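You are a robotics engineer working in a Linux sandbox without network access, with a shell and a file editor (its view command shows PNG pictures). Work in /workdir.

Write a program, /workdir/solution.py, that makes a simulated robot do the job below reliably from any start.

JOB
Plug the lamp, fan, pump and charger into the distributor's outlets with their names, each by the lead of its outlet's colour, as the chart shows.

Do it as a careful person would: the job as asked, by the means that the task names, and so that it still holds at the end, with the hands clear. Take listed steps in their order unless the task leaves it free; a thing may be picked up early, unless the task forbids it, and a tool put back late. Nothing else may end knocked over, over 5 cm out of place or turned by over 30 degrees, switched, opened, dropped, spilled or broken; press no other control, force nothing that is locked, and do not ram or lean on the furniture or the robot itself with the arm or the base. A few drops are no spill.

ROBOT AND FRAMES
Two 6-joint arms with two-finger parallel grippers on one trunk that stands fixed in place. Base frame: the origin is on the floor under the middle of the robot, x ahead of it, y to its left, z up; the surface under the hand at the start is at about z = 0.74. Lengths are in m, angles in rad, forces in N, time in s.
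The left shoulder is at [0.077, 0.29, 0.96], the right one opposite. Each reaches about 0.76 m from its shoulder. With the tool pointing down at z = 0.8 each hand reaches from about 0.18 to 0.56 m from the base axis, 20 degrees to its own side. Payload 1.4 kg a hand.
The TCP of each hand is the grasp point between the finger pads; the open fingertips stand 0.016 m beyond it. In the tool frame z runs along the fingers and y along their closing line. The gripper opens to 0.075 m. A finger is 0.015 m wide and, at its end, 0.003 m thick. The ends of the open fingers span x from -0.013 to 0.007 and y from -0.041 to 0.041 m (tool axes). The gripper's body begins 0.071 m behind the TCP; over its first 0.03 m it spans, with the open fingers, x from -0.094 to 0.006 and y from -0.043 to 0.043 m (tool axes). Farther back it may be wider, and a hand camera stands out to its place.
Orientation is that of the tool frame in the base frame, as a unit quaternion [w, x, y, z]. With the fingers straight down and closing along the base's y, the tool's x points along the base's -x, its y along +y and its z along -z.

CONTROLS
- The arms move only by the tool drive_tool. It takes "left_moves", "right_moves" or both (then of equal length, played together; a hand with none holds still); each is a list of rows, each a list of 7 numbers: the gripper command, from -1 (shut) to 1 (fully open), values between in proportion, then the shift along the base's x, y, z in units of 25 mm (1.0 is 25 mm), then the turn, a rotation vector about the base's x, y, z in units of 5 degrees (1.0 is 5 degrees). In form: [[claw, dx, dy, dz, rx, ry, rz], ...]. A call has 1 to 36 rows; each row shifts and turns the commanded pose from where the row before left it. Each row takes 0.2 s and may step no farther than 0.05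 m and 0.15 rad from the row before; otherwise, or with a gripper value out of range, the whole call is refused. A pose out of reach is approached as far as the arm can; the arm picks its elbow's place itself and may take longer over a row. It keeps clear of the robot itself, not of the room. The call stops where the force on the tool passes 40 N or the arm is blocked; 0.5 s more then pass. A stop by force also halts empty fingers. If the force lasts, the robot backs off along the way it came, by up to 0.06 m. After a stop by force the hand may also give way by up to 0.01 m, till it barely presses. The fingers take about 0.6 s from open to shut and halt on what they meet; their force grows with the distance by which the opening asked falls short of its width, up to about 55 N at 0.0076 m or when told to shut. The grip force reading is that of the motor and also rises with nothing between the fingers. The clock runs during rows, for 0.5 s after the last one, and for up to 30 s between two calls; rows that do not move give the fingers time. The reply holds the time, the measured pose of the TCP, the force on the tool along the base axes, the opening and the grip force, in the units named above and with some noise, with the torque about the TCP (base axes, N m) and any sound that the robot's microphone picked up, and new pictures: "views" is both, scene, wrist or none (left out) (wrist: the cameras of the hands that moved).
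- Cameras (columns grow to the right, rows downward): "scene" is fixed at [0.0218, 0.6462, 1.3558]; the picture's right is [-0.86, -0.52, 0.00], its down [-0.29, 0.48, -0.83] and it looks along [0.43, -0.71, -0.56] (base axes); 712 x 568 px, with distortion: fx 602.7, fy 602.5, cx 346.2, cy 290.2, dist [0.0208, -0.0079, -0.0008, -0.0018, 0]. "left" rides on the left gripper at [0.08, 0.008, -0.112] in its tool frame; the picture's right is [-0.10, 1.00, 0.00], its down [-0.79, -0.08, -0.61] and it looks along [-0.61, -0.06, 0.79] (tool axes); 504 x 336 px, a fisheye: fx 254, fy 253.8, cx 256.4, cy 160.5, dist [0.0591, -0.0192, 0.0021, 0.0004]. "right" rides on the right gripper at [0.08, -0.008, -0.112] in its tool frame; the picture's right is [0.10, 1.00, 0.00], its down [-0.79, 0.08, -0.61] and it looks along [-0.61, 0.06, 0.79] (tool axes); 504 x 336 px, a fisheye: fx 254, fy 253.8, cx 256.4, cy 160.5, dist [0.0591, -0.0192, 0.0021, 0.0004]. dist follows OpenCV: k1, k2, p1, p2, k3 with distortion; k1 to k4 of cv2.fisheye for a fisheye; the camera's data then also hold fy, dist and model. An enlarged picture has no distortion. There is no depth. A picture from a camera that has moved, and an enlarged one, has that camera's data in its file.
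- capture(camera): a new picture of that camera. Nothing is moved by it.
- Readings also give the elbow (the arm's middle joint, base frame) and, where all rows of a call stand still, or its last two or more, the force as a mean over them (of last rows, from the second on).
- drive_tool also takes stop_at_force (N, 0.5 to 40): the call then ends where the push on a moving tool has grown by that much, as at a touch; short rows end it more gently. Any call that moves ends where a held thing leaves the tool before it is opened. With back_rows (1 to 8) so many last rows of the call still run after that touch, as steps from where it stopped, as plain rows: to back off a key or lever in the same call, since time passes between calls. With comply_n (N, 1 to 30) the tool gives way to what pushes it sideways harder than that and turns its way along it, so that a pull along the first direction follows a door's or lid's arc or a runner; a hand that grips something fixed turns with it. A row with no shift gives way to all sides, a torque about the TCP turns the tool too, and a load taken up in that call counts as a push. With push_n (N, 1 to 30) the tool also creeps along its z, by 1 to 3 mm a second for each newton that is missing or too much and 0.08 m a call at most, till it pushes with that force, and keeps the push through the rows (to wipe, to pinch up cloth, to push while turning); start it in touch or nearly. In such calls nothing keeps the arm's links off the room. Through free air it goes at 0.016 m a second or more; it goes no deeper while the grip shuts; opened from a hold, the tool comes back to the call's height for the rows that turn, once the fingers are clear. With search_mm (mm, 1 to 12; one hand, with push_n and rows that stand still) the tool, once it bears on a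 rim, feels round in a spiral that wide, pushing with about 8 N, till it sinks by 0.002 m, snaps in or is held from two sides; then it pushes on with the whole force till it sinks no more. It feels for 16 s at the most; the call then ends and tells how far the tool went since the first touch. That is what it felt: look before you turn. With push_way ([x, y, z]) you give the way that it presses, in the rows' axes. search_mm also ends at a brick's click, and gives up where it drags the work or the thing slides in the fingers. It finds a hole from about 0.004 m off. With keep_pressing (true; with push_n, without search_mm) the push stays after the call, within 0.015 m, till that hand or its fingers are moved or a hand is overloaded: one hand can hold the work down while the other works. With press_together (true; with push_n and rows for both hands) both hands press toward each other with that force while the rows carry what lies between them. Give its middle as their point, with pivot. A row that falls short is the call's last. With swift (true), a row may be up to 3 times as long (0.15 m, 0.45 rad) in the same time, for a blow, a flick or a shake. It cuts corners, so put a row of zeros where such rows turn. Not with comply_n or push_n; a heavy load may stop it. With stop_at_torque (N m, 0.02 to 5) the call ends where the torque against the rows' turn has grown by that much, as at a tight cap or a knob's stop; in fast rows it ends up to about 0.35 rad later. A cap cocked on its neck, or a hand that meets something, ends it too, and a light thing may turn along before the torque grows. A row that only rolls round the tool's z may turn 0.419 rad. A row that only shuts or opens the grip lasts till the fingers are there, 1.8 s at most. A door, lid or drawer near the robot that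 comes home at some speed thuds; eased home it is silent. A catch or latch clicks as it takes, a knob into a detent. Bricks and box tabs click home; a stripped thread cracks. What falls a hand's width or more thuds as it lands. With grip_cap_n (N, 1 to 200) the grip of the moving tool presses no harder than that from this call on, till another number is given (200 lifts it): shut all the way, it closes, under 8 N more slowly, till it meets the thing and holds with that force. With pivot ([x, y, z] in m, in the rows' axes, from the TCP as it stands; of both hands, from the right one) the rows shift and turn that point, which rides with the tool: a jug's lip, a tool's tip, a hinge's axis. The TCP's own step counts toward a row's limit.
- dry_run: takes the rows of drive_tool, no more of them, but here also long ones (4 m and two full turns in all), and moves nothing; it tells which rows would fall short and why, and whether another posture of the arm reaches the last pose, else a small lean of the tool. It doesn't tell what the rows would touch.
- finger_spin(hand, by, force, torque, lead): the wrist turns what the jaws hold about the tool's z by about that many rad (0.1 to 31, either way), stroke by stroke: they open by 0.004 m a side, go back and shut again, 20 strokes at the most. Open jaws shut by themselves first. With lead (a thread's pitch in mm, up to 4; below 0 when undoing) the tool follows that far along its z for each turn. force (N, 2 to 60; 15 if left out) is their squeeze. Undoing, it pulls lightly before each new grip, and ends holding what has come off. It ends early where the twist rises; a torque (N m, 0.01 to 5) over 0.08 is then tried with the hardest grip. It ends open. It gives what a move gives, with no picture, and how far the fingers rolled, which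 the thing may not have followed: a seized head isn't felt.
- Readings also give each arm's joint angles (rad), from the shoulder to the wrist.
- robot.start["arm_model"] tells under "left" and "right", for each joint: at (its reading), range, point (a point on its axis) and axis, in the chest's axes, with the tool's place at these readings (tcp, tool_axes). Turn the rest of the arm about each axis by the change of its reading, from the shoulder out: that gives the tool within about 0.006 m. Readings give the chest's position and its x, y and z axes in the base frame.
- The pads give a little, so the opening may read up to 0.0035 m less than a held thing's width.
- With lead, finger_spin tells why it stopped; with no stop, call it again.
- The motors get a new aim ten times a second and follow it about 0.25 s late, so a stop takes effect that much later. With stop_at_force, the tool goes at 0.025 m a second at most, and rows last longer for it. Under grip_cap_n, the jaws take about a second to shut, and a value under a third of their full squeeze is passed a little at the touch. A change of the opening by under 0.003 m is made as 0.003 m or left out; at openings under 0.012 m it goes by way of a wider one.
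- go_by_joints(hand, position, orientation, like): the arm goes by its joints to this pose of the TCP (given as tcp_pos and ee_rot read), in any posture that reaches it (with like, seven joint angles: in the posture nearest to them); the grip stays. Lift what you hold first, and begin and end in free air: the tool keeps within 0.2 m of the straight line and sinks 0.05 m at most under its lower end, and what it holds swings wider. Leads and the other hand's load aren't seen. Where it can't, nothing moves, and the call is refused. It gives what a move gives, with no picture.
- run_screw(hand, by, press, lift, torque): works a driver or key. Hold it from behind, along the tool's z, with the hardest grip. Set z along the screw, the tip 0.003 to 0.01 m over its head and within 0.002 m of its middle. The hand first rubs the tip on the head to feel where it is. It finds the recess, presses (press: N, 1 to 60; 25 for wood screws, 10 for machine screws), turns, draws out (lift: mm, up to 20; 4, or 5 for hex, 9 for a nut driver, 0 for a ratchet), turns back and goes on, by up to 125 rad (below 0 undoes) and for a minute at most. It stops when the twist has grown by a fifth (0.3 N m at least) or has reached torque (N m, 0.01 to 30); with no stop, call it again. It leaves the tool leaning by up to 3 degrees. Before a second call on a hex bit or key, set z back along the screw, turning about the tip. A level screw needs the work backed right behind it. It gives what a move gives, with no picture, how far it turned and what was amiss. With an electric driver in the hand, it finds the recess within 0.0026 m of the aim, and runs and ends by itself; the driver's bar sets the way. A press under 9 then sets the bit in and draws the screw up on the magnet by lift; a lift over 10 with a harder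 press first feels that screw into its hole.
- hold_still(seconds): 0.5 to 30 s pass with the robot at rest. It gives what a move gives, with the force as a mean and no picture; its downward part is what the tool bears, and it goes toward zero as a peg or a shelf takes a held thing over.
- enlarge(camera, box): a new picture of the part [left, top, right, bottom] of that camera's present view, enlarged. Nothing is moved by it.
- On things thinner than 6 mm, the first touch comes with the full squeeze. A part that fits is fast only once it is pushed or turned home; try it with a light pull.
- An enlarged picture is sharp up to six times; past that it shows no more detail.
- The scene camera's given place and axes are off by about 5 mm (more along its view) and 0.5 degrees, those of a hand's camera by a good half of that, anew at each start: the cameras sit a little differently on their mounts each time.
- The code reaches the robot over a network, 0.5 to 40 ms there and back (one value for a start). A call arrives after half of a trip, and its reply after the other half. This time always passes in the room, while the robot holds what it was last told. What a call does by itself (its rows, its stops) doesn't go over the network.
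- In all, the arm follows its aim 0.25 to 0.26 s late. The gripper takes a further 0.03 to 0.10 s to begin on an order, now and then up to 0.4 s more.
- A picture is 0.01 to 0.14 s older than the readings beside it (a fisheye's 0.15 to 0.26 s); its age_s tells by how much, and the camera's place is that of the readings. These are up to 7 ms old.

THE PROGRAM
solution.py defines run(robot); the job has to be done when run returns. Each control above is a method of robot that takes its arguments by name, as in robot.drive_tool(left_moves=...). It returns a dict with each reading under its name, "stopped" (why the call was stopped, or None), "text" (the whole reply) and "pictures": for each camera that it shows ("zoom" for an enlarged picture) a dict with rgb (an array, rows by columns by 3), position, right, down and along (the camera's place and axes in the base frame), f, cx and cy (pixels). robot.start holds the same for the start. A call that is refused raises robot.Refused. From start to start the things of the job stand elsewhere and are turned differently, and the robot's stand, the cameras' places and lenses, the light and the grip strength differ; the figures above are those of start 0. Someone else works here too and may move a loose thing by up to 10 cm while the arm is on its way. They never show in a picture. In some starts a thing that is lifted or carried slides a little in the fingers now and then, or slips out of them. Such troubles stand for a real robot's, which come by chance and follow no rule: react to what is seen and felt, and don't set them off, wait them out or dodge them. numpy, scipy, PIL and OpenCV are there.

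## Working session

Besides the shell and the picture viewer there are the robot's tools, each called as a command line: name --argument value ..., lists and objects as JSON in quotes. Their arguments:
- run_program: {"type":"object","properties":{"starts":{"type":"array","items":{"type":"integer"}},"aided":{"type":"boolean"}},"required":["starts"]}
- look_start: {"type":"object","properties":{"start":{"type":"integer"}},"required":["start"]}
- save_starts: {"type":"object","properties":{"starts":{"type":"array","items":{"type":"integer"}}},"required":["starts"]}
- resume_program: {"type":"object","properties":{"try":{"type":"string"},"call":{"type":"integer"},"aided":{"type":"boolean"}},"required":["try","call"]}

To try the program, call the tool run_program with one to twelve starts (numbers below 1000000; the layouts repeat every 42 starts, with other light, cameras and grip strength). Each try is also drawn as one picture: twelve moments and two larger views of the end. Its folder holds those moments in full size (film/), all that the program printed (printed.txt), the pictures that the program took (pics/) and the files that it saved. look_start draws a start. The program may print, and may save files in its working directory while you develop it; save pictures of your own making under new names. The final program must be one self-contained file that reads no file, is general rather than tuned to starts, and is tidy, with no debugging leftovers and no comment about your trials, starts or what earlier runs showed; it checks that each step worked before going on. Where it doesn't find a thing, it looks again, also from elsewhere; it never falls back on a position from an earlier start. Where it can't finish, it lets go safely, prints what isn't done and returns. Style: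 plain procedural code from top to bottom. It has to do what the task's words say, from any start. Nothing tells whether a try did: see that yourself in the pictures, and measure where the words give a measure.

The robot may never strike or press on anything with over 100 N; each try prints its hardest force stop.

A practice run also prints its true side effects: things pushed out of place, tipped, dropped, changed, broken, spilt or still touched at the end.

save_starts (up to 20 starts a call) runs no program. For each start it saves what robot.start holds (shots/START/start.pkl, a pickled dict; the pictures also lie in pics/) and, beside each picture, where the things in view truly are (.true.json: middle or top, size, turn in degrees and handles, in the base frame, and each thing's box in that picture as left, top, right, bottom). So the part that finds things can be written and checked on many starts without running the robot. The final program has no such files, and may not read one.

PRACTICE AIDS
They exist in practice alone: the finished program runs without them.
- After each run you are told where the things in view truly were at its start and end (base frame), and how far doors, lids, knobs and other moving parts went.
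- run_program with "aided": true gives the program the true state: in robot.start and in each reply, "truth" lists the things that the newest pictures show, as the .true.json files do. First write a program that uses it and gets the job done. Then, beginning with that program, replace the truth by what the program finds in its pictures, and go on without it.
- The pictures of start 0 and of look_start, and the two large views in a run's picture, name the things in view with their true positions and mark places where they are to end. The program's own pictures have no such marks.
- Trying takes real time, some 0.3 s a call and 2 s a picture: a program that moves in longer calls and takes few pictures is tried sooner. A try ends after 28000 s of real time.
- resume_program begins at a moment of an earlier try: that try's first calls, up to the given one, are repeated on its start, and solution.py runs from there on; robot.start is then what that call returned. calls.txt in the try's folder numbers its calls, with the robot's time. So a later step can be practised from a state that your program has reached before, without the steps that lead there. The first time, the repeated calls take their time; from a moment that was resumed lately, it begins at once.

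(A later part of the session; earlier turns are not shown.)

```bash
cd /workdir && wc -l src/*.py && cat build.sh && cat src/a_geometry.py src/b_arms.py
```

```text
  144 src/a_geometry.py
  242 src/b_arms.py
  177 src/c_locate.py
  363 src/core.py
  113 src/d_station.py
  215 src/e_plugs.py
   47 src/exp1.py
   36 src/exp2.py
   37 src/exp3.py
  176 src/f_plan.py
  234 src/g_handle.py
   62 src/h_main.py
   83 src/plug.py
   28 src/z_debug.py
 1957 total
#!/bin/bash
cd /workdir
if [ "$1" = final ]; then cat src/[a-h]_*.py | grep -v '^ *log(' > solution.py; else cat src/[a-h]_*.py src/z_debug.py > solution.py; fi
python3 -m pyflakes solution.py 2>/dev/null; python3 -c "import ast;ast.parse(open('solution.py').read())"; wc -l solution.py
"""Plugs each device into the distributor's outlet of the same name, by the lead of that outlet's colour.

Poses are 4 x 4 matrices in the bench frame unless said otherwise: its origin is on the table under the
middle of the distributor's face, x runs into the sockets, y to the left and z up. A plug's own x runs
from the middle of its body to its pin.
"""
import itertools

import cv2
import numpy as np
from scipy.optimize import linear_sum_assignment
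from scipy.spatial.transform import Rotation

HANDS = ("left", "right")
COLOURS = ("yellow", "blue", "red", "green")
WHITE, METAL = 4, 5
TABLE_Z = 0.74
SOCKET_Z, TOP_Z = 0.036, 0.0522
OUTLET_YS, DEVICE_YS = (0.06, 0.02, -0.02, -0.06), (0.29, 0.17, -0.17, -0.29)
OUTLET_LABEL, DEVICE_LABEL = (0.0142, 0.0372, 0.0143), (0.0184, 0.0503, 0.0187)  # x, width, depth
PIN_TIP, BODY_FRONT, HALF_WIDTH = 0.026, 0.016, 0.007
JOINTS = [0, 1, 3, 4, 5, 6]
STIFFNESS = np.array([88, 88, 88, 11, 11, 11])  # of the joints, N m per rad
FINGERTIP = np.array([0.002, 0, 0.016])
GRIP_DEPTH = 0.006  # of the fingertips, below a plug's axis
USUAL = {"twist": 0.0, "lean": 0.45, "roll": 0.0, "along": -0.008}  # a style of grasp, against the plug's axes
HOVER = 0.07
REST = np.zeros(6)


# ---------------------------------------------------------------- poses and cameras

def frame(rot, pos):
    pose = np.eye(4)
    pose[:3, :3], pose[:3, 3] = rot, pos
    return pose


def inverse(pose):
    return frame(pose[:3, :3].T, -pose[:3, :3].T @ pose[:3, 3])


def apply(pose, points):
    return np.asarray(points) @ pose[:3, :3].T + pose[:3, 3]


def turn(vector):
    return cv2.Rodrigues(np.asarray(vector, float))[0]


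def turn_vector(rot):
    return Rotation.from_matrix(rot).as_rotvec()


def nudged(pose, change, about=None):
    """The pose turned by change[:3] about a point (its own origin if none) and shifted by change[3:]."""
    about = pose[:3, 3] if about is None else about
    rot = turn(change[:3])
    return frame(rot, about - rot @ about + change[3:]) @ pose


def shifted(pose, x=0.0, y=0.0, z=0.0):
    return frame(pose[:3, :3], pose[:3, 3] + [x, y, z])


def level_pose(pos, heading):
    return frame(turn([0, 0, heading]), pos)


def heading_of(pose):
    return np.arctan2(pose[1, 0], pose[0, 0])


def distance(a, b):
    return np.linalg.norm(a[:3, 3] - b[:3, 3])


def wrapped(angle):
    return (angle + np.pi) % (2 * np.pi) - np.pi


def difference(goal, pose):
    return np.r_[turn_vector(goal[:3, :3] @ pose[:3, :3].T), goal[:3, 3] - pose[:3, 3]]


def tool_pose(pos, heading, lean):
    """Fingers down and leaning ahead by lean; the side away from the camera faces heading."""
    return frame(turn([0, 0, heading]) @ turn([0, np.pi - lean, 0]), pos)


def camera_pose(pic):
    axes = np.array([pic["right"], pic["down"], pic["along"]]).T
    return frame(Rotation.from_matrix(axes).as_matrix(), pic["position"])


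def pixels(pic, points):
    """Where points given in the camera's own axes lie in its picture."""
    dist = pic.get("dist")
    if pic.get("model") == "fisheye":
        radius = np.hypot(points[..., 0], points[..., 1]) + 1e-9
        angle = np.arctan2(radius, points[..., 2])
        scale = angle * np.polyval(np.r_[dist[::-1], 1], angle ** 2) / radius
        x, y = points[..., 0] * scale, points[..., 1] * scale
    else:
        depth = np.maximum(points[..., 2], 1e-4)
        x, y = points[..., 0] / depth, points[..., 1] / depth
        if dist is not None:
            r2 = np.minimum(x * x + y * y, 1.5)
            scale = 1 + dist[0] * r2 + dist[1] * r2 ** 2 + dist[4] * r2 ** 3
            x, y = (x * scale + 2 * dist[2] * x * y + dist[3] * (r2 + 2 * x * x),
                    y * scale + dist[2] * (r2 + 2 * y * y) + 2 * dist[3] * x * y)
    return np.stack([pic["f"] * x + pic["cx"], pic.get("fy", pic["f"]) * y + pic["cy"]], -1)


def project(pic, camera, points):
    return pixels(pic, apply(inverse(camera), points))


def sample(image, uv):
    uv = np.clip(uv, -1e4, 1e4).astype(np.float32)
    return cv2.remap(image, uv[..., 0], uv[..., 1], cv2.INTER_LINEAR)


def ramp(value, zero, one):
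    return np.clip((value - zero) / (one - zero), 0, 1)


def colour_maps(rgb, close=False):
    """How much each pixel looks yellow, blue, red, green and white, from 0 to 1.

    A sheen makes yellow as pale as plywood, so pale yellow counts only in a close view.
    """
    image = cv2.GaussianBlur(rgb.astype(np.float32), (0, 0), 0.7) + 8
    red, green, blue = image.transpose(2, 0, 1)
    r, b = np.log(red / green), np.log(blue / green)
    pale, full = (-0.2, -0.45) if close else (-0.5, -0.8)
    return np.stack([
        ramp(b, pale, full) * ramp(r, -0.2, -0.05) * ramp(r, 0.36, 0.26) * ramp(green - blue, 25, 50),
        ramp((blue - green) * b ** 2, 5, 9),
        ramp(r + np.minimum(b, 0), 0.12, 0.35) * ramp(b, -0.55, -0.35) * ramp(red - green, 18, 40),
        ramp(b, 0, -0.15) * ramp(r, -0.2, -0.4) * ramp(green - red, 18, 35),
        ramp(image.min(2), 50, 110) * ramp(np.hypot(r, b), 0.3, 0.18)], -1)


# ---------------------------------------------------------------- the arms and their errors

def forward(arm, joints):
    """The tool's pose in the base frame and its Jacobian (turn, then shift)."""
    pose, axes, points = np.eye(4), [], []
    for axis, point, angle in zip(arm["axes"], arm["points"], joints - arm["at"]):
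        axes.append(pose[:3, :3] @ axis)
        points.append(apply(pose, point))
        rot = turn(axis * angle)
        pose = pose @ frame(rot, point - rot @ point)
    pose = pose @ arm["tool"]
    axes = np.array(axes)
    return pose, np.r_[axes.T, np.cross(axes, pose[:3, 3] - np.array(points)).T]


def arm_from_start(start, hand):
    model = start["arm_model"][hand]
    chest = frame(np.array(start["chest axes"]).T, start["chest position"])
    axes = np.array(model["axis"])[JOINTS] @ chest[:3, :3].T
    tool = chest @ frame(Rotation.from_matrix(np.array(model["tool_axes"]).T).as_matrix(), model["tcp"])
    return {"axes": axes / np.linalg.norm(axes, axis=1, keepdims=True),
            "points": apply(chest, np.array(model["point"])[JOINTS]),
            "at": np.array(model["at"])[JOINTS], "range": np.array(model["range"])[JOINTS], "tool": tool,
            "side": 1 if hand == "left" else -1, "command": tool, "grip": 1.0, "parked": False,
            "sightings": [], "middle": 0.0}


def solve_joints(arm, goal, joints=None):
    """The joint angles for a pose in the base frame, or None."""
    if joints is None:
        foot, joints = arm["points"][0], arm["at"].copy()
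        swing = np.arctan2(*(goal[:3, 3] - foot)[1::-1]) - np.arctan2(*(arm["tool"][:3, 3] - foot)[1::-1])
        roll = heading_of(goal) - heading_of(arm["tool"]) - swing
        joints[0] += swing * np.sign(arm["axes"][0, 2])
        joints[5] = wrapped(joints[5] + roll * np.sign(arm["axes"][5, 2]))
    for _ in range(14):
        pose, jacobian = forward(arm, joints)
        miss = difference(goal, pose)
        if np.abs(miss).max() < 1e-4:
            return joints
        step = np.linalg.solve(jacobian.T @ jacobian + 1e-5 * np.eye(6), jacobian.T @ miss)
        joints = joints + step * min(1, 0.6 / np.abs(step).max())
    return None


def read_pose(job, hand):
    w, x, y, z = job["reply"][hand + "_ee_rot"]
    return frame(Rotation.from_quat([x, y, z, w]).as_matrix(), job["reply"][hand + "_tcp_pos"])


def read_joints(job, hand):
    return np.array(job["reply"][hand + "_joint angles"])[JOINTS]


def error_basis(job, hand, joints):
    """How errors of the joints, of the tool's seat and of the arm's foot move the tool."""
    pose, jacobian = forward(job[hand], joints)
    both = np.kron(np.eye(2), job["bench"][:3, :3])
    return np.c_[both @ jacobian * [0.016, 0.012, 0.012, 0.035, 0.035, 0.035],
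                 both @ np.kron(np.diag([0.008, 0.003]), pose[:3, :3]),
                 np.diag([0.004, 0.004, 0.015, 0.008, 0.008, 0.006])]


def error_covariance(a, b):
    apart = ((a["joints"][:, None] - b["joints"][None]) ** 2).sum(2)
    wide = np.kron(np.exp(-apart / 0.8), np.diag([0.008] * 3 + [0.0015] * 3) ** 2)
    near = np.kron(np.exp(-apart / 0.01), np.diag([0.004] * 3 + [0.0007] * 3) ** 2)
    play = np.kron(np.eye(len(apart)), np.diag([0.003] * 3 + [0.0005] * 3) ** 2) if a is b else 0
    return a["basis"] @ b["basis"].T + wide + near + play


def learn_errors(job, hand):
    """Fits a Gaussian process to how the hand's sighted poses differ from their readings."""
    seen = job[hand]["sightings"]
    past = {"joints": np.array([s["joints"] for s in seen]),
            "basis": np.concatenate([error_basis(job, hand, s["joints"]) for s in seen])}
    among = error_covariance(past, past)
    for i, sighting in enumerate(seen):
        among[6 * i:6 * i + 6, 6 * i:6 * i + 6] += sighting["cov"]
    past["inverse"] = np.linalg.inv(among)
    past["weights"] = past["inverse"] @ np.concatenate(
        [difference(s["pose"], job["bench"] @ s["reading"]) for s in seen])
    job[hand]["past"] = past


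def expected_error(job, hand, joints):
    """The tool's true pose less its reading at this posture, and the covariance of that."""
    here = {"joints": joints[None], "basis": error_basis(job, hand, joints)}
    prior, past = error_covariance(here, here), job[hand].get("past")
    if past is None:
        return np.zeros(6), prior
    across = error_covariance(past, here)
    return across.T @ past["weights"], prior - across.T @ past["inverse"] @ across


def present_error(job, hand):
    return expected_error(job, hand, read_joints(job, hand))[0]


def true_pose(job, hand, error):
    return nudged(job["bench"] @ read_pose(job, hand), error)


def reading_for(job, goal, error):
    return inverse(job["bench"]) @ nudged(goal, -error)


def posture(job, hand, goal, planning=False, ease=0.025):
    """The joint angles at which the tool truly has this pose; None near their limits or with the arm stretched.

    A plan keeps more in reserve, so that it still holds when things turn out to lie a little differently.
    """
    arm, reading = job[hand], reading_for(job, goal, REST)
    joints = solve_joints(arm, reading) if np.linalg.norm(reading[:2, 3] - arm["points"][0, :2]) < 0.75 else None
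    if joints is not None:
        joints = solve_joints(arm, reading_for(job, goal, expected_error(job, hand, joints)[0]), joints)
    if joints is None or np.minimum(joints - arm["range"][:, 0], arm["range"][:, 1] - joints).min() < 0.08 * planning:
        return None
    return joints if np.linalg.svd(forward(arm, joints)[1], compute_uv=False)[-1] > ease + 0.02 * planning else None


def hand_points(opening):
    """Points on the outside of the fingers, the gripper's body and its camera, in the tool's axes."""
    depth = np.arange(-0.016, 0.101, 0.006)
    knots = (-0.016, 0, 0.02, 0.04, 0.055, 0.1)
    front = np.interp(depth, knots, (-0.004, -0.015, -0.03, -0.052, -0.09, -0.094))
    side = opening / 2 + np.interp(depth, knots, (0.004, 0.008, 0.014, 0.025, 0.03, 0.035))
    inner = np.full_like(depth, opening / 2)
    gripper = [np.stack([x, y, -depth], 1) for x in np.linspace(front, 0.008, 4) for y in (-side, -inner, inner, side)]
    return np.concatenate(gripper + [list(itertools.product((0.065, 0.11), (-0.025, 0, 0.025), (-0.1, -0.14)))])


def collides(job, tool, opening, margin):
    """Whether the hand would touch a box, a board, a seated plug, the robot's stand or things beside the work place."""
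    boxes = [(0, -0.092, 0.092, TOP_Z), (0.045, -0.345, 0.345, 0.14), (-1, 0.52, 1, 0.08)]
    boxes += [(0, y - 0.027, y + 0.027, TOP_Z) for y in DEVICE_YS]
    boxes += [(-0.042, s["y"] - HALF_WIDTH, s["y"] + HALF_WIDTH, SOCKET_Z + HALF_WIDTH) for s in job["sockets"] if s["done"]]
    points = apply(tool, hand_points(opening))
    x, y, z = points.T
    in_base = apply(inverse(job["bench"]), points)
    return ((abs(in_base) < np.array([0.162, 0.432, 0.89]) + margin).all(1).any()
            or any(((x > front - margin) & (y > right - margin) & (y < left + margin) & (z < top + margin)).any()
                   for front, right, left, top in boxes))


# ---------------------------------------------------------------- moving

def drive(job, hand, commands, rest=2, **options):
    """Takes the commanded pose through these poses (base frame). Tells whether nothing stopped it."""
    arm, steps = job[hand], []
    for command in commands:
        change = difference(command, arm["command"])
        count = int(max(np.linalg.norm(change[:3]) / 0.145, np.linalg.norm(change[3:]) / 0.048)) + 1
        steps += [change / count] * count
        arm["command"] = command
    rows = [[arm["grip"], *(s[3:] / 0.025).tolist(), *(np.degrees(s[:3]) / 5).tolist()] for s in steps + [REST] * rest]
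    while rows:
        part, rows = rows[:36], rows[36:]
        job["reply"] = job["robot"].drive_tool(**{hand + "_moves": part}, **({} if rows else options))
        if job["reply"]["stopped"]:
            log(job, f"   STOP {hand}: {job['reply']['stopped']}")
            arm["command"] = read_pose(job, hand)
            return False
    return True


def glide(job, hand, command, pace=0.02, **options):
    """Moves the commanded pose along a straight line, by at most pace a row."""
    start = job[hand]["command"]
    change = difference(command, start)
    count = int(np.linalg.norm(change[3:]) / pace) + 1
    return drive(job, hand, [nudged(start, change * (i + 1) / count) for i in range(count)], **options)


def settle(job, hand, reading, tolerance, pace=0.02):
    """In free air, shifts the command until the tool reads as wanted."""
    for attempt in range(5):
        miss = difference(reading, read_pose(job, hand))
        if np.linalg.norm(miss[3:]) < tolerance and np.linalg.norm(miss[:3]) < 15 * tolerance:
            break
        if attempt and np.linalg.norm(miss[3:]) > 0.008:
            return False
        if not glide(job, hand, nudged(job[hand]["command"], miss * (0.7 if attempt else 1)), pace, rest=1):
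            return False
    return True


def swing(job, hand, joints, bow=0.0, **options):
    """Goes to a posture along a line that bows away from the sockets by so much, and upward if something is in the way."""
    arm = job[hand]
    start = read_joints(job, hand)
    first, last = forward(arm, start)[0], forward(arm, joints)[0]
    count = int(max((distance(last, first) + bow) / 0.035, np.abs(joints - start).max() / 0.13)) + 2
    for lift in (0, 0.03, 0.06):
        path = []
        for share in np.arange(1, count + 1) / count:
            arch = abs(np.sin(np.pi * share))
            place = (first + share * (last - first))[:3, 3] - bow * arch * job["bench"][0, :3] + [0, 0, lift * arch ** 0.5]
            path.append(frame(forward(arm, start + share * (joints - start))[0][:3, :3], place))
        if not any(collides(job, job["bench"] @ pose, 0.03, 0.012) for pose in path[1:-2]):
            break
    arm["parked"] = False
    return drive(job, hand, path, **options) and distance(read_pose(job, hand), last) < 0.025


def park(job, hand):
    """Draws the hand back to its own side, high above the table."""
    arm = job[hand]
    if not arm["parked"]:
        swing(job, hand, solve_joints(arm, tool_pose([0.24, 0.26 * arm["side"], TABLE_Z + 0.24], 0, 0.1)), rest=0)
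        arm["parked"] = True


def other(hand):
    return HANDS[1 - HANDS.index(hand)]


def travel(job, hand, goal, **options):
    """Takes the tool to a pose above the bench, with the other hand out of the way."""
    joints = posture(job, hand, goal)
    if joints is None:
        return False
    park(job, other(hand))
    return swing(job, hand, joints, **options)


def carry(job, hand, goal, **options):
    """Travels with a plug in the hand, keeping its lead away from the row of sockets."""
    start = true_pose(job, hand, REST)
    bow = np.clip((start[0, 3] + goal[0, 3]) / 2 + 0.14, 0, 0.1) * ramp(abs(start[1, 3] - goal[1, 3]), 0.05, 0.25)
    return travel(job, hand, goal, bow=bow, **options)


def set_opening(job, hand, width):
    job[hand]["grip"] = float(np.clip(width / 0.0375 - 1, -1, 1))


def holds(job, hand, thinnest=0.0108):
    """Whether the shut fingers have a plug's body between them or, if thinner things count, its lead."""
    return thinnest < job["reply"][hand + "_grip_width"] < 0.0148
```

```bash
cd /workdir && cat src/c_locate.py src/d_station.py
```

```text
# ---------------------------------------------------------------- locating a hand's camera on the bench

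def bench_edges(colours):
    """Points on the outlines of labels and rings: place, way inward, way along and kind."""
    rows = []

    def label(y, size, kind):
        middle, width, depth = np.array([size[0], y, TOP_Z]), size[1], size[2]
        for side in (-1, 1):
            for t in np.linspace(-0.4, 0.4, 7):
                rows.append([*(middle + [side * depth / 2, t * width, 0]), -side, 0, 0, 0, 1, 0, kind])
            for t in (-0.25, 0, 0.25):
                rows.append([*(middle + [t * depth, side * width / 2, 0]), 0, -side, 0, 1, 0, 0, kind])

    def ring(y, radius, kind, count):
        for angle in np.arange(count) * 2 * np.pi / count:
            c, s = np.cos(angle), np.sin(angle)
            rows.append([0, y + radius * c, SOCKET_Z + radius * s, 0, -c, -s, 0, -s, c, kind])

    for kind, y in zip(colours, OUTLET_YS):
        label(y, OUTLET_LABEL, kind)
        ring(y, 0.0111, kind, 20)
        ring(y, 0.00355, METAL, 12)
    for y in DEVICE_YS:
        label(y, DEVICE_LABEL, WHITE)
        ring(y, 0.00355, METAL, 16)
    rows = np.array(rows)
    return {"at": rows[:, :3], "inward": rows[:, 3:6], "along": rows[:, 6:9], "kind": rows[:, 9].astype(int)}


def peak_offsets(strength, offsets, reach):
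    """For each row the best peak near the middle: its sub-pixel offset, its index and whether it is a true peak."""
    index = np.argmax((strength * np.exp(-0.5 * (offsets / reach) ** 2))[:, 1:-1], 1) + 1
    rows = np.arange(len(index))
    a, b, c = strength[rows, index - 1], strength[rows, index], strength[rows, index + 1]
    fine = np.clip(0.5 * (a - c) / np.minimum(a - 2 * b + c, -1e-6), -1, 1)
    return offsets[index] + fine * (offsets[1] - offsets[0]), index, (b >= a) & (b >= c)


def find_edges(pic, camera, edges, reach):
    """Looks across each model edge for the true one; gives points, normals and which were found."""
    channels = np.array([[.5, .5, 0], [0, 0, 1], [1, 0, 0], [0, 1, 0], [.33, .34, .33], [.33, .34, .33]])
    kind = edges["kind"]
    uv = project(pic, camera, edges["at"])
    along = project(pic, camera, edges["at"] + 1e-3 * edges["along"]) - uv
    along /= np.linalg.norm(along, axis=1, keepdims=True) + 1e-12
    normal = np.stack([along[:, 1], -along[:, 0]], 1)
    per_mm = (normal * (project(pic, camera, edges["at"] + 1e-3 * edges["inward"]) - uv)).sum(1)
    normal *= np.sign(per_mm)[:, None]
    offsets = np.arange(-reach - 2, reach + 2.01, 0.5)
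    across = uv[:, None] + offsets[None, :, None] * normal[:, None]
    image = pic["rgb"].astype(np.float32)
    value = sum((sample(image, across + k * along[:, None]) * channels[kind][:, None]).sum(2) for k in (-1, 0, 1)) / 3
    step = value[:, 6:-2] - value[:, 2:-6]
    ridge = value[:, 4:-4] - np.maximum(value[:, 8:], value[:, :-8])
    strength = np.where((kind == METAL)[:, None], ridge, step)
    offset, index, found = peak_offsets(strength, offsets[4:-4], reach)
    rows = np.arange(len(kind))
    point = uv + offset[:, None] * normal
    hue = sample(pic["maps"][..., :4], (point + 1.5 * normal)[:, None])[:, 0]
    inside = sample(image, (point + 1.5 * normal)[:, None])[:, 0]
    fits = np.where(kind < WHITE, hue[rows, np.minimum(kind, 3)] > 0.2, inside.min(1) > 0.75 * inside.max(1))
    fits &= (strength[rows, index] > 18) & (value[rows, index] < 0.62 * value[rows, index + 8]) & (abs(per_mm) > 0.25)
    found &= np.where(kind == METAL, (strength[rows, index] > 6) & (abs(per_mm) > 1.3), fits)
    found &= ((uv > 4) & (uv < np.array(image.shape[1::-1]) - 5)).all(1)
    return point, normal, found


def robust_fit(misses, guess, mean, cov, scale):
    """Gauss-Newton with outliers played down; gives the fit, the data's information and the misses."""
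    prior = np.linalg.inv(cov)
    for _ in range(4):
        miss = misses(guess)
        jacobian = np.stack([(misses(guess + 1e-5 * e) - miss) / 1e-5 for e in np.eye(len(guess))], 1)
        weight = 1 / (1 + (miss / scale) ** 2) ** 2
        information = jacobian.T @ (jacobian * weight[:, None])
        guess = guess - np.linalg.solve(information + prior, jacobian.T @ (weight * miss) + prior @ (guess - mean))
    return guess, information, miss


def rough_error(pic, camera, about, edges, mean, cov):
    """A random search for the pose error that lays the model's colours on the picture's."""
    used = (edges["kind"] < METAL) & (np.arange(len(edges["kind"])) % 3 == 0)
    kind, at, inward = edges["kind"][used], edges["at"][used], edges["inward"][used]
    spread, random = np.linalg.cholesky(cov), np.random.default_rng(0)
    trials = random.normal(size=(12000, 6))
    for round_, blur in enumerate((2, 1.5, 1, 1, 0.7, 0.5)):
        maps = cv2.GaussianBlur(pic["maps"], (0, 0), blur)
        maps[[0, -1]], maps[:, [0, -1]] = 0, 0
        errors = mean + trials @ spread.T
        rots = Rotation.from_rotvec(errors[:, :3]).as_matrix()
        contrast = 0
        for points, sign in ((at + 0.002 * inward, 1), (at - 0.005 * inward, -1)):
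            moved = (points[None] - about - errors[:, None, 3:]) @ rots + about
            uv = np.clip(np.rint(project(pic, camera, moved)), 0, np.array(maps.shape[1::-1]) - 1).astype(int)
            contrast = contrast + sign * maps[uv[..., 1], uv[..., 0], kind[None]]
        score = np.maximum(contrast, 0).sum(1) - 0.5 * (trials ** 2).sum(1)
        best = trials[np.argsort(-score)[:30]]
        trials = np.r_[best, best[random.integers(30, size=2500)] + random.normal(size=(2500, 6)) * 0.25 * 0.7 ** round_]
    return mean + spread @ best[0]


def fit_error(job, pics, about, error, mean, cov):
    """Lays the model's edges on the pictures, from one guess. Gives the error, its information and how many matched."""
    edges, cameras = job["edges"], [job["bench"] @ camera_pose(pic) for pic in pics]
    for reach in (5, 4, 3, 2):
        found = [find_edges(pic, nudged(camera, error, about), edges, reach * np.sqrt(pic["f"] / 254))
                 for pic, camera in zip(pics, cameras)]

        def misses(change):
            return np.concatenate([
                ((project(pic, nudged(camera, change, about), edges["at"][ok]) - point[ok]) * normal[ok]).sum(1)
                for pic, camera, (point, normal, ok) in zip(pics, cameras, found)])

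        error, information, miss = robust_fit(misses, error, mean, cov, max(0.7, reach - 2))
    return error, information, int((abs(miss) < 1).sum())


def locate(job, hand, pics, mean, cov, guess=None):
    """Fixes the hand's true pose from pictures at its present posture, starting from the expected error or a guess.

    Each picture gets its camera's pose on the bench. Gives the error and a sighting (None if too little matched).
    """
    about = true_pose(job, hand, REST)[:3, 3]
    wide = cov + np.diag([0.012] * 3 + [0.005] * 3) ** 2
    if guess is None:
        guess = rough_error(pics[0], job["bench"] @ camera_pose(pics[0]), about, job["edges"], mean, wide)
    fits = [fit_error(job, pics, about, start, mean, cov) for start in (mean, guess)]
    error, information, matched = max(fits, key=lambda fit: fit[2] - (fit[0] - mean) @ np.linalg.solve(wide, fit[0] - mean))
    sighting = None
    if matched >= 30:
        loose = information + np.linalg.inv(25 * cov)
        alone = mean + np.linalg.solve(loose, (information + np.linalg.inv(cov)) @ (error - mean))
        sighting = {"joints": read_joints(job, hand), "reading": read_pose(job, hand), "matched": matched,
                    "pose": true_pose(job, hand, alone), "cov": np.linalg.inv(loose)}
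    else:
        error = mean
    for pic in pics:
        pic["camera"] = nudged(job["bench"] @ camera_pose(pic), error, about)
    log(job, f"   locate {hand} n={[f[2] for f in fits]} err={np.round(np.degrees(error[:3]), 1)} {np.round(error[3:] * 1e3, 1)} new={np.round(np.degrees((error - mean)[:3]), 1)} {np.round((error - mean)[3:] * 1e3, 1)} m2={(error - mean) @ np.linalg.solve(cov, error - mean):.0f}")
    return error, sighting


def picture(job, hand):
    """The hand camera's newest picture, with its colour maps."""
    pic = (job["reply"].get("pictures") or {}).get(hand) or job["robot"].capture(camera=hand)["pictures"][hand]
    return dict(pic, maps=colour_maps(pic["rgb"]))


def enlarge(job, hand, pic, points):
    """An enlarged picture that takes in these points, as the located picture shows them."""
    uv = project(pic, pic["camera"], points)
    size = np.array(pic["rgb"].shape[1::-1])
    half = np.clip(np.ptp(uv, axis=0).max() / 2 + 5, 20, size.min() / 2 - 1)
    middle = np.clip((uv.min(0) + uv.max(0)) / 2, half, size - 1 - half)
    box = [int(round(v)) for v in (*(middle - half), *(middle + half))]
    zoom = job["robot"].enlarge(camera=hand, box=box)["pictures"]["zoom"]
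    return dict(zoom, maps=colour_maps(zoom["rgb"], close=True),
                camera=pic["camera"] @ inverse(camera_pose(pic)) @ camera_pose(zoom))


def look(job, hand, points=None):
    """Takes a located picture, enlarged round the points if there are any. Gives it and the hand's error."""
    arm, joints = job[hand], read_joints(job, hand)
    mean, cov = expected_error(job, hand, joints)
    pics = [picture(job, hand)]
    error, sighting = locate(job, hand, pics, mean, cov)
    if points is not None:
        pics.append(enlarge(job, hand, pics[0], points))
        error, sighting = locate(job, hand, pics, mean, cov, error)
    if sighting:
        arm["sightings"] = [s for s in arm["sightings"] if np.abs(s["joints"] - joints).max() > 0.05][-30:] + [sighting]
        learn_errors(job, hand)
    log(job, pics)
    return pics[-1], error


# ---------------------------------------------------------------- finding the station and reading its labels

def spot_distributor(pic):
    """Looks for the row of coloured labels and rings. Gives the bench frame as seen and the outlets' colours."""
    cell = 0.004
    xs, ys = np.meshgrid(np.arange(0.0, 0.95, cell), np.arange(-0.75, 0.75, cell), indexing="ij")
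    top, face = (cv2.GaussianBlur(sample(pic["maps"], project(
        pic, camera_pose(pic), np.stack([xs, ys, np.full_like(xs, TABLE_Z + z)], -1))), (0, 0), 1.2)
        for z in (TOP_Z, SOCKET_Z))
    best = (0, None, None)
    for yaw in np.radians(np.arange(-72, 73, 4)):
        def seen_at(image, x, y):
            return np.roll(image, tuple(-np.rint((turn([0, 0, yaw]) @ [x, y, 0])[:2] / cell).astype(int)), (0, 1))

        slots = np.stack([np.sqrt(seen_at(top[..., :4], OUTLET_LABEL[0], y) * seen_at(face[..., :4], 0, y))
                          for y in OUTLET_YS], 2)
        score = np.minimum(slots.max(2).sum(2), slots.max(3).sum(2))
        score *= 1 + 0.3 * sum(seen_at(top[..., WHITE], DEVICE_LABEL[0], y) for y in DEVICE_YS)
        i, j = np.unravel_index(score.argmax(), score.shape)
        colours = linear_sum_assignment(-slots[i, j])[1]
        if score[i, j] > best[0] and np.sort(slots[i, j][np.arange(4), colours])[1] > 0.1:
            best = (score[i, j], inverse(level_pose([xs[i, j], ys[i, j], TABLE_Z], yaw)), colours.tolist())
    return best[1:]


def sight_station(job, hand):
    """Looks for the distributor from several places until the hand's camera is located on it."""
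    arm = job[hand]
    set_opening(job, hand, 0.005)
    for x, y, heading, lean in ((0.36, 0.17, -15, 25), (0.3, 0.22, -20, 10), (0.34, 0.1, 0, 20), (0.3, 0.25, -50, 20),
                                (0.28, 0.25, 25, 10), (0.3, 0.3, 50, 10), (0.42, 0.15, -15, 35)):
        pose = tool_pose([x, y * arm["side"], TABLE_Z + 0.21], np.radians(heading) * arm["side"], np.radians(lean))
        swing(job, hand, solve_joints(arm, pose), views="wrist")
        pic = picture(job, hand)
        bench, colours = spot_distributor(pic)
        if bench is None:
            continue
        job.update(bench=bench, colours=colours, edges=bench_edges(colours))
        about_distributor = np.eye(6)
        about_distributor[3:, :3] = np.cross(np.eye(3), true_pose(job, hand, REST)[:3, 3]).T
        cov = about_distributor @ np.diag([0.05, 0.05, 0.04, 0.008, 0.008, 0.012]) ** 2 @ about_distributor.T
        sighting = locate(job, hand, [pic], REST, cov)[1]
        log(job, [pic])
        if sighting and sighting["matched"] >= 75:
            arm["sightings"] = [sighting]
            return True
    return False


def find_station(job):
    """Sets the bench frame so that both hands' readings agree with where they saw themselves."""
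    park(job, "right")
    for hand in HANDS:
        found = sight_station(job, hand)
        if not found:
            return False
        if hand == "left":
            park(job, hand)
    read, seen = (np.array([job[hand]["sightings"][0][key][:3, 3] for hand in HANDS]) for key in ("reading", "pose"))
    rot = turn([0, 0, np.arctan2(*(seen[0] - seen[1])[1::-1]) - np.arctan2(*(read[0] - read[1])[1::-1])])
    job["bench"] = frame(rot, np.r_[(seen.mean(0) - rot @ read.mean(0))[:2], -TABLE_Z])
    for hand in HANDS:
        learn_errors(job, hand)
    log(job, f"bench {np.round(inverse(job['bench'])[:3, 3], 3)} yaw {-np.degrees(heading_of(job['bench'])):.1f} colours {job['colours']}")
    return True


def label_points(y, size, columns, rows):
    """A grid over a label, in reading order."""
    across, down = np.meshgrid(np.linspace(0.475, -0.475, columns), np.linspace(0.44, -0.44, rows))
    return np.stack([size[0] + down * size[2], y + across * size[1], np.full_like(down, TOP_Z)], -1)


def lettering(pic, y, size):
    """A label's ink, whatever its colour, on a grid of one size."""
    patch = sample(pic["rgb"].astype(np.float32), project(pic, pic["camera"], label_points(y, size, 128, 44)))
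    ink = np.linalg.norm(patch - np.median(patch.reshape(-1, 3), 0), axis=2)
    return cv2.GaussianBlur(np.clip(ink / (np.percentile(ink, 85) + 1e-6), 0, 1).astype(np.float32), (0, 0), 1.2)


def likeness_of(a, b):
    """How well two letterings agree, allowing for a small shift and stretch."""
    return max(cv2.matchTemplate(a, cv2.resize(b, None, fx=scale, fy=scale)[6:-6, 8:-8], cv2.TM_CCOEFF_NORMED).max()
               for scale in (0.96, 1.0, 1.04))


def read_labels(job):
    """Pairs each outlet with the device whose label has the same lettering, and lists the eight sockets."""
    likeness = np.zeros((4, 4))
    for round_ in range(4):
        names = {}
        for ys, size in ((DEVICE_YS[2:], DEVICE_LABEL), (OUTLET_YS, OUTLET_LABEL), (DEVICE_YS[:2], DEVICE_LABEL)):
            views = [(hand, tool_pose([x, np.mean(ys) + y, 0.15], heading, 0.3))
                     for x, y, heading in ((-0.05, 0, 0), (-0.09, 0.06, -0.4), (-0.09, -0.06, 0.4), (-0.2, 0.15, -0.6))
                     for hand in (HANDS if np.mean(ys) > 0 else HANDS[::-1])]
            views = [view for view in views if posture(job, *view, True) is not None]
            if not views:
                return False
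            hand, pose = views[round_ % len(views)]
            travel(job, hand, shifted(pose, z=0.01 * round_), views="wrist")
            zoom = look(job, hand, np.concatenate([label_points(y, size, 2, 2).reshape(-1, 3) for y in ys]))[0]
            names.update({y: lettering(zoom, y, size) for y in ys})
        likeness += [[likeness_of(names[outlet], names[device]) for device in DEVICE_YS] for outlet in OUTLET_YS]
        ranked = sorted((likeness[np.arange(4), list(order)].sum(), order) for order in itertools.permutations(range(4)))
        log(job, f"labels {ranked[-1][1]} margin {ranked[-1][0] - ranked[-2][0]:.2f} {np.round(likeness, 2).tolist()}")
        if ranked[-1][0] - ranked[-2][0] > 0.4:
            job["sockets"] = [{"colour": colour, "y": y, "kind": kind, "roll": 0, "done": False, "failures": []}
                              for colour, outlet, device in zip(job["colours"], OUTLET_YS, ranked[-1][1])
                              for y, kind in ((outlet, "outlet"), (DEVICE_YS[device], "device"))]
            return True
    return False
```

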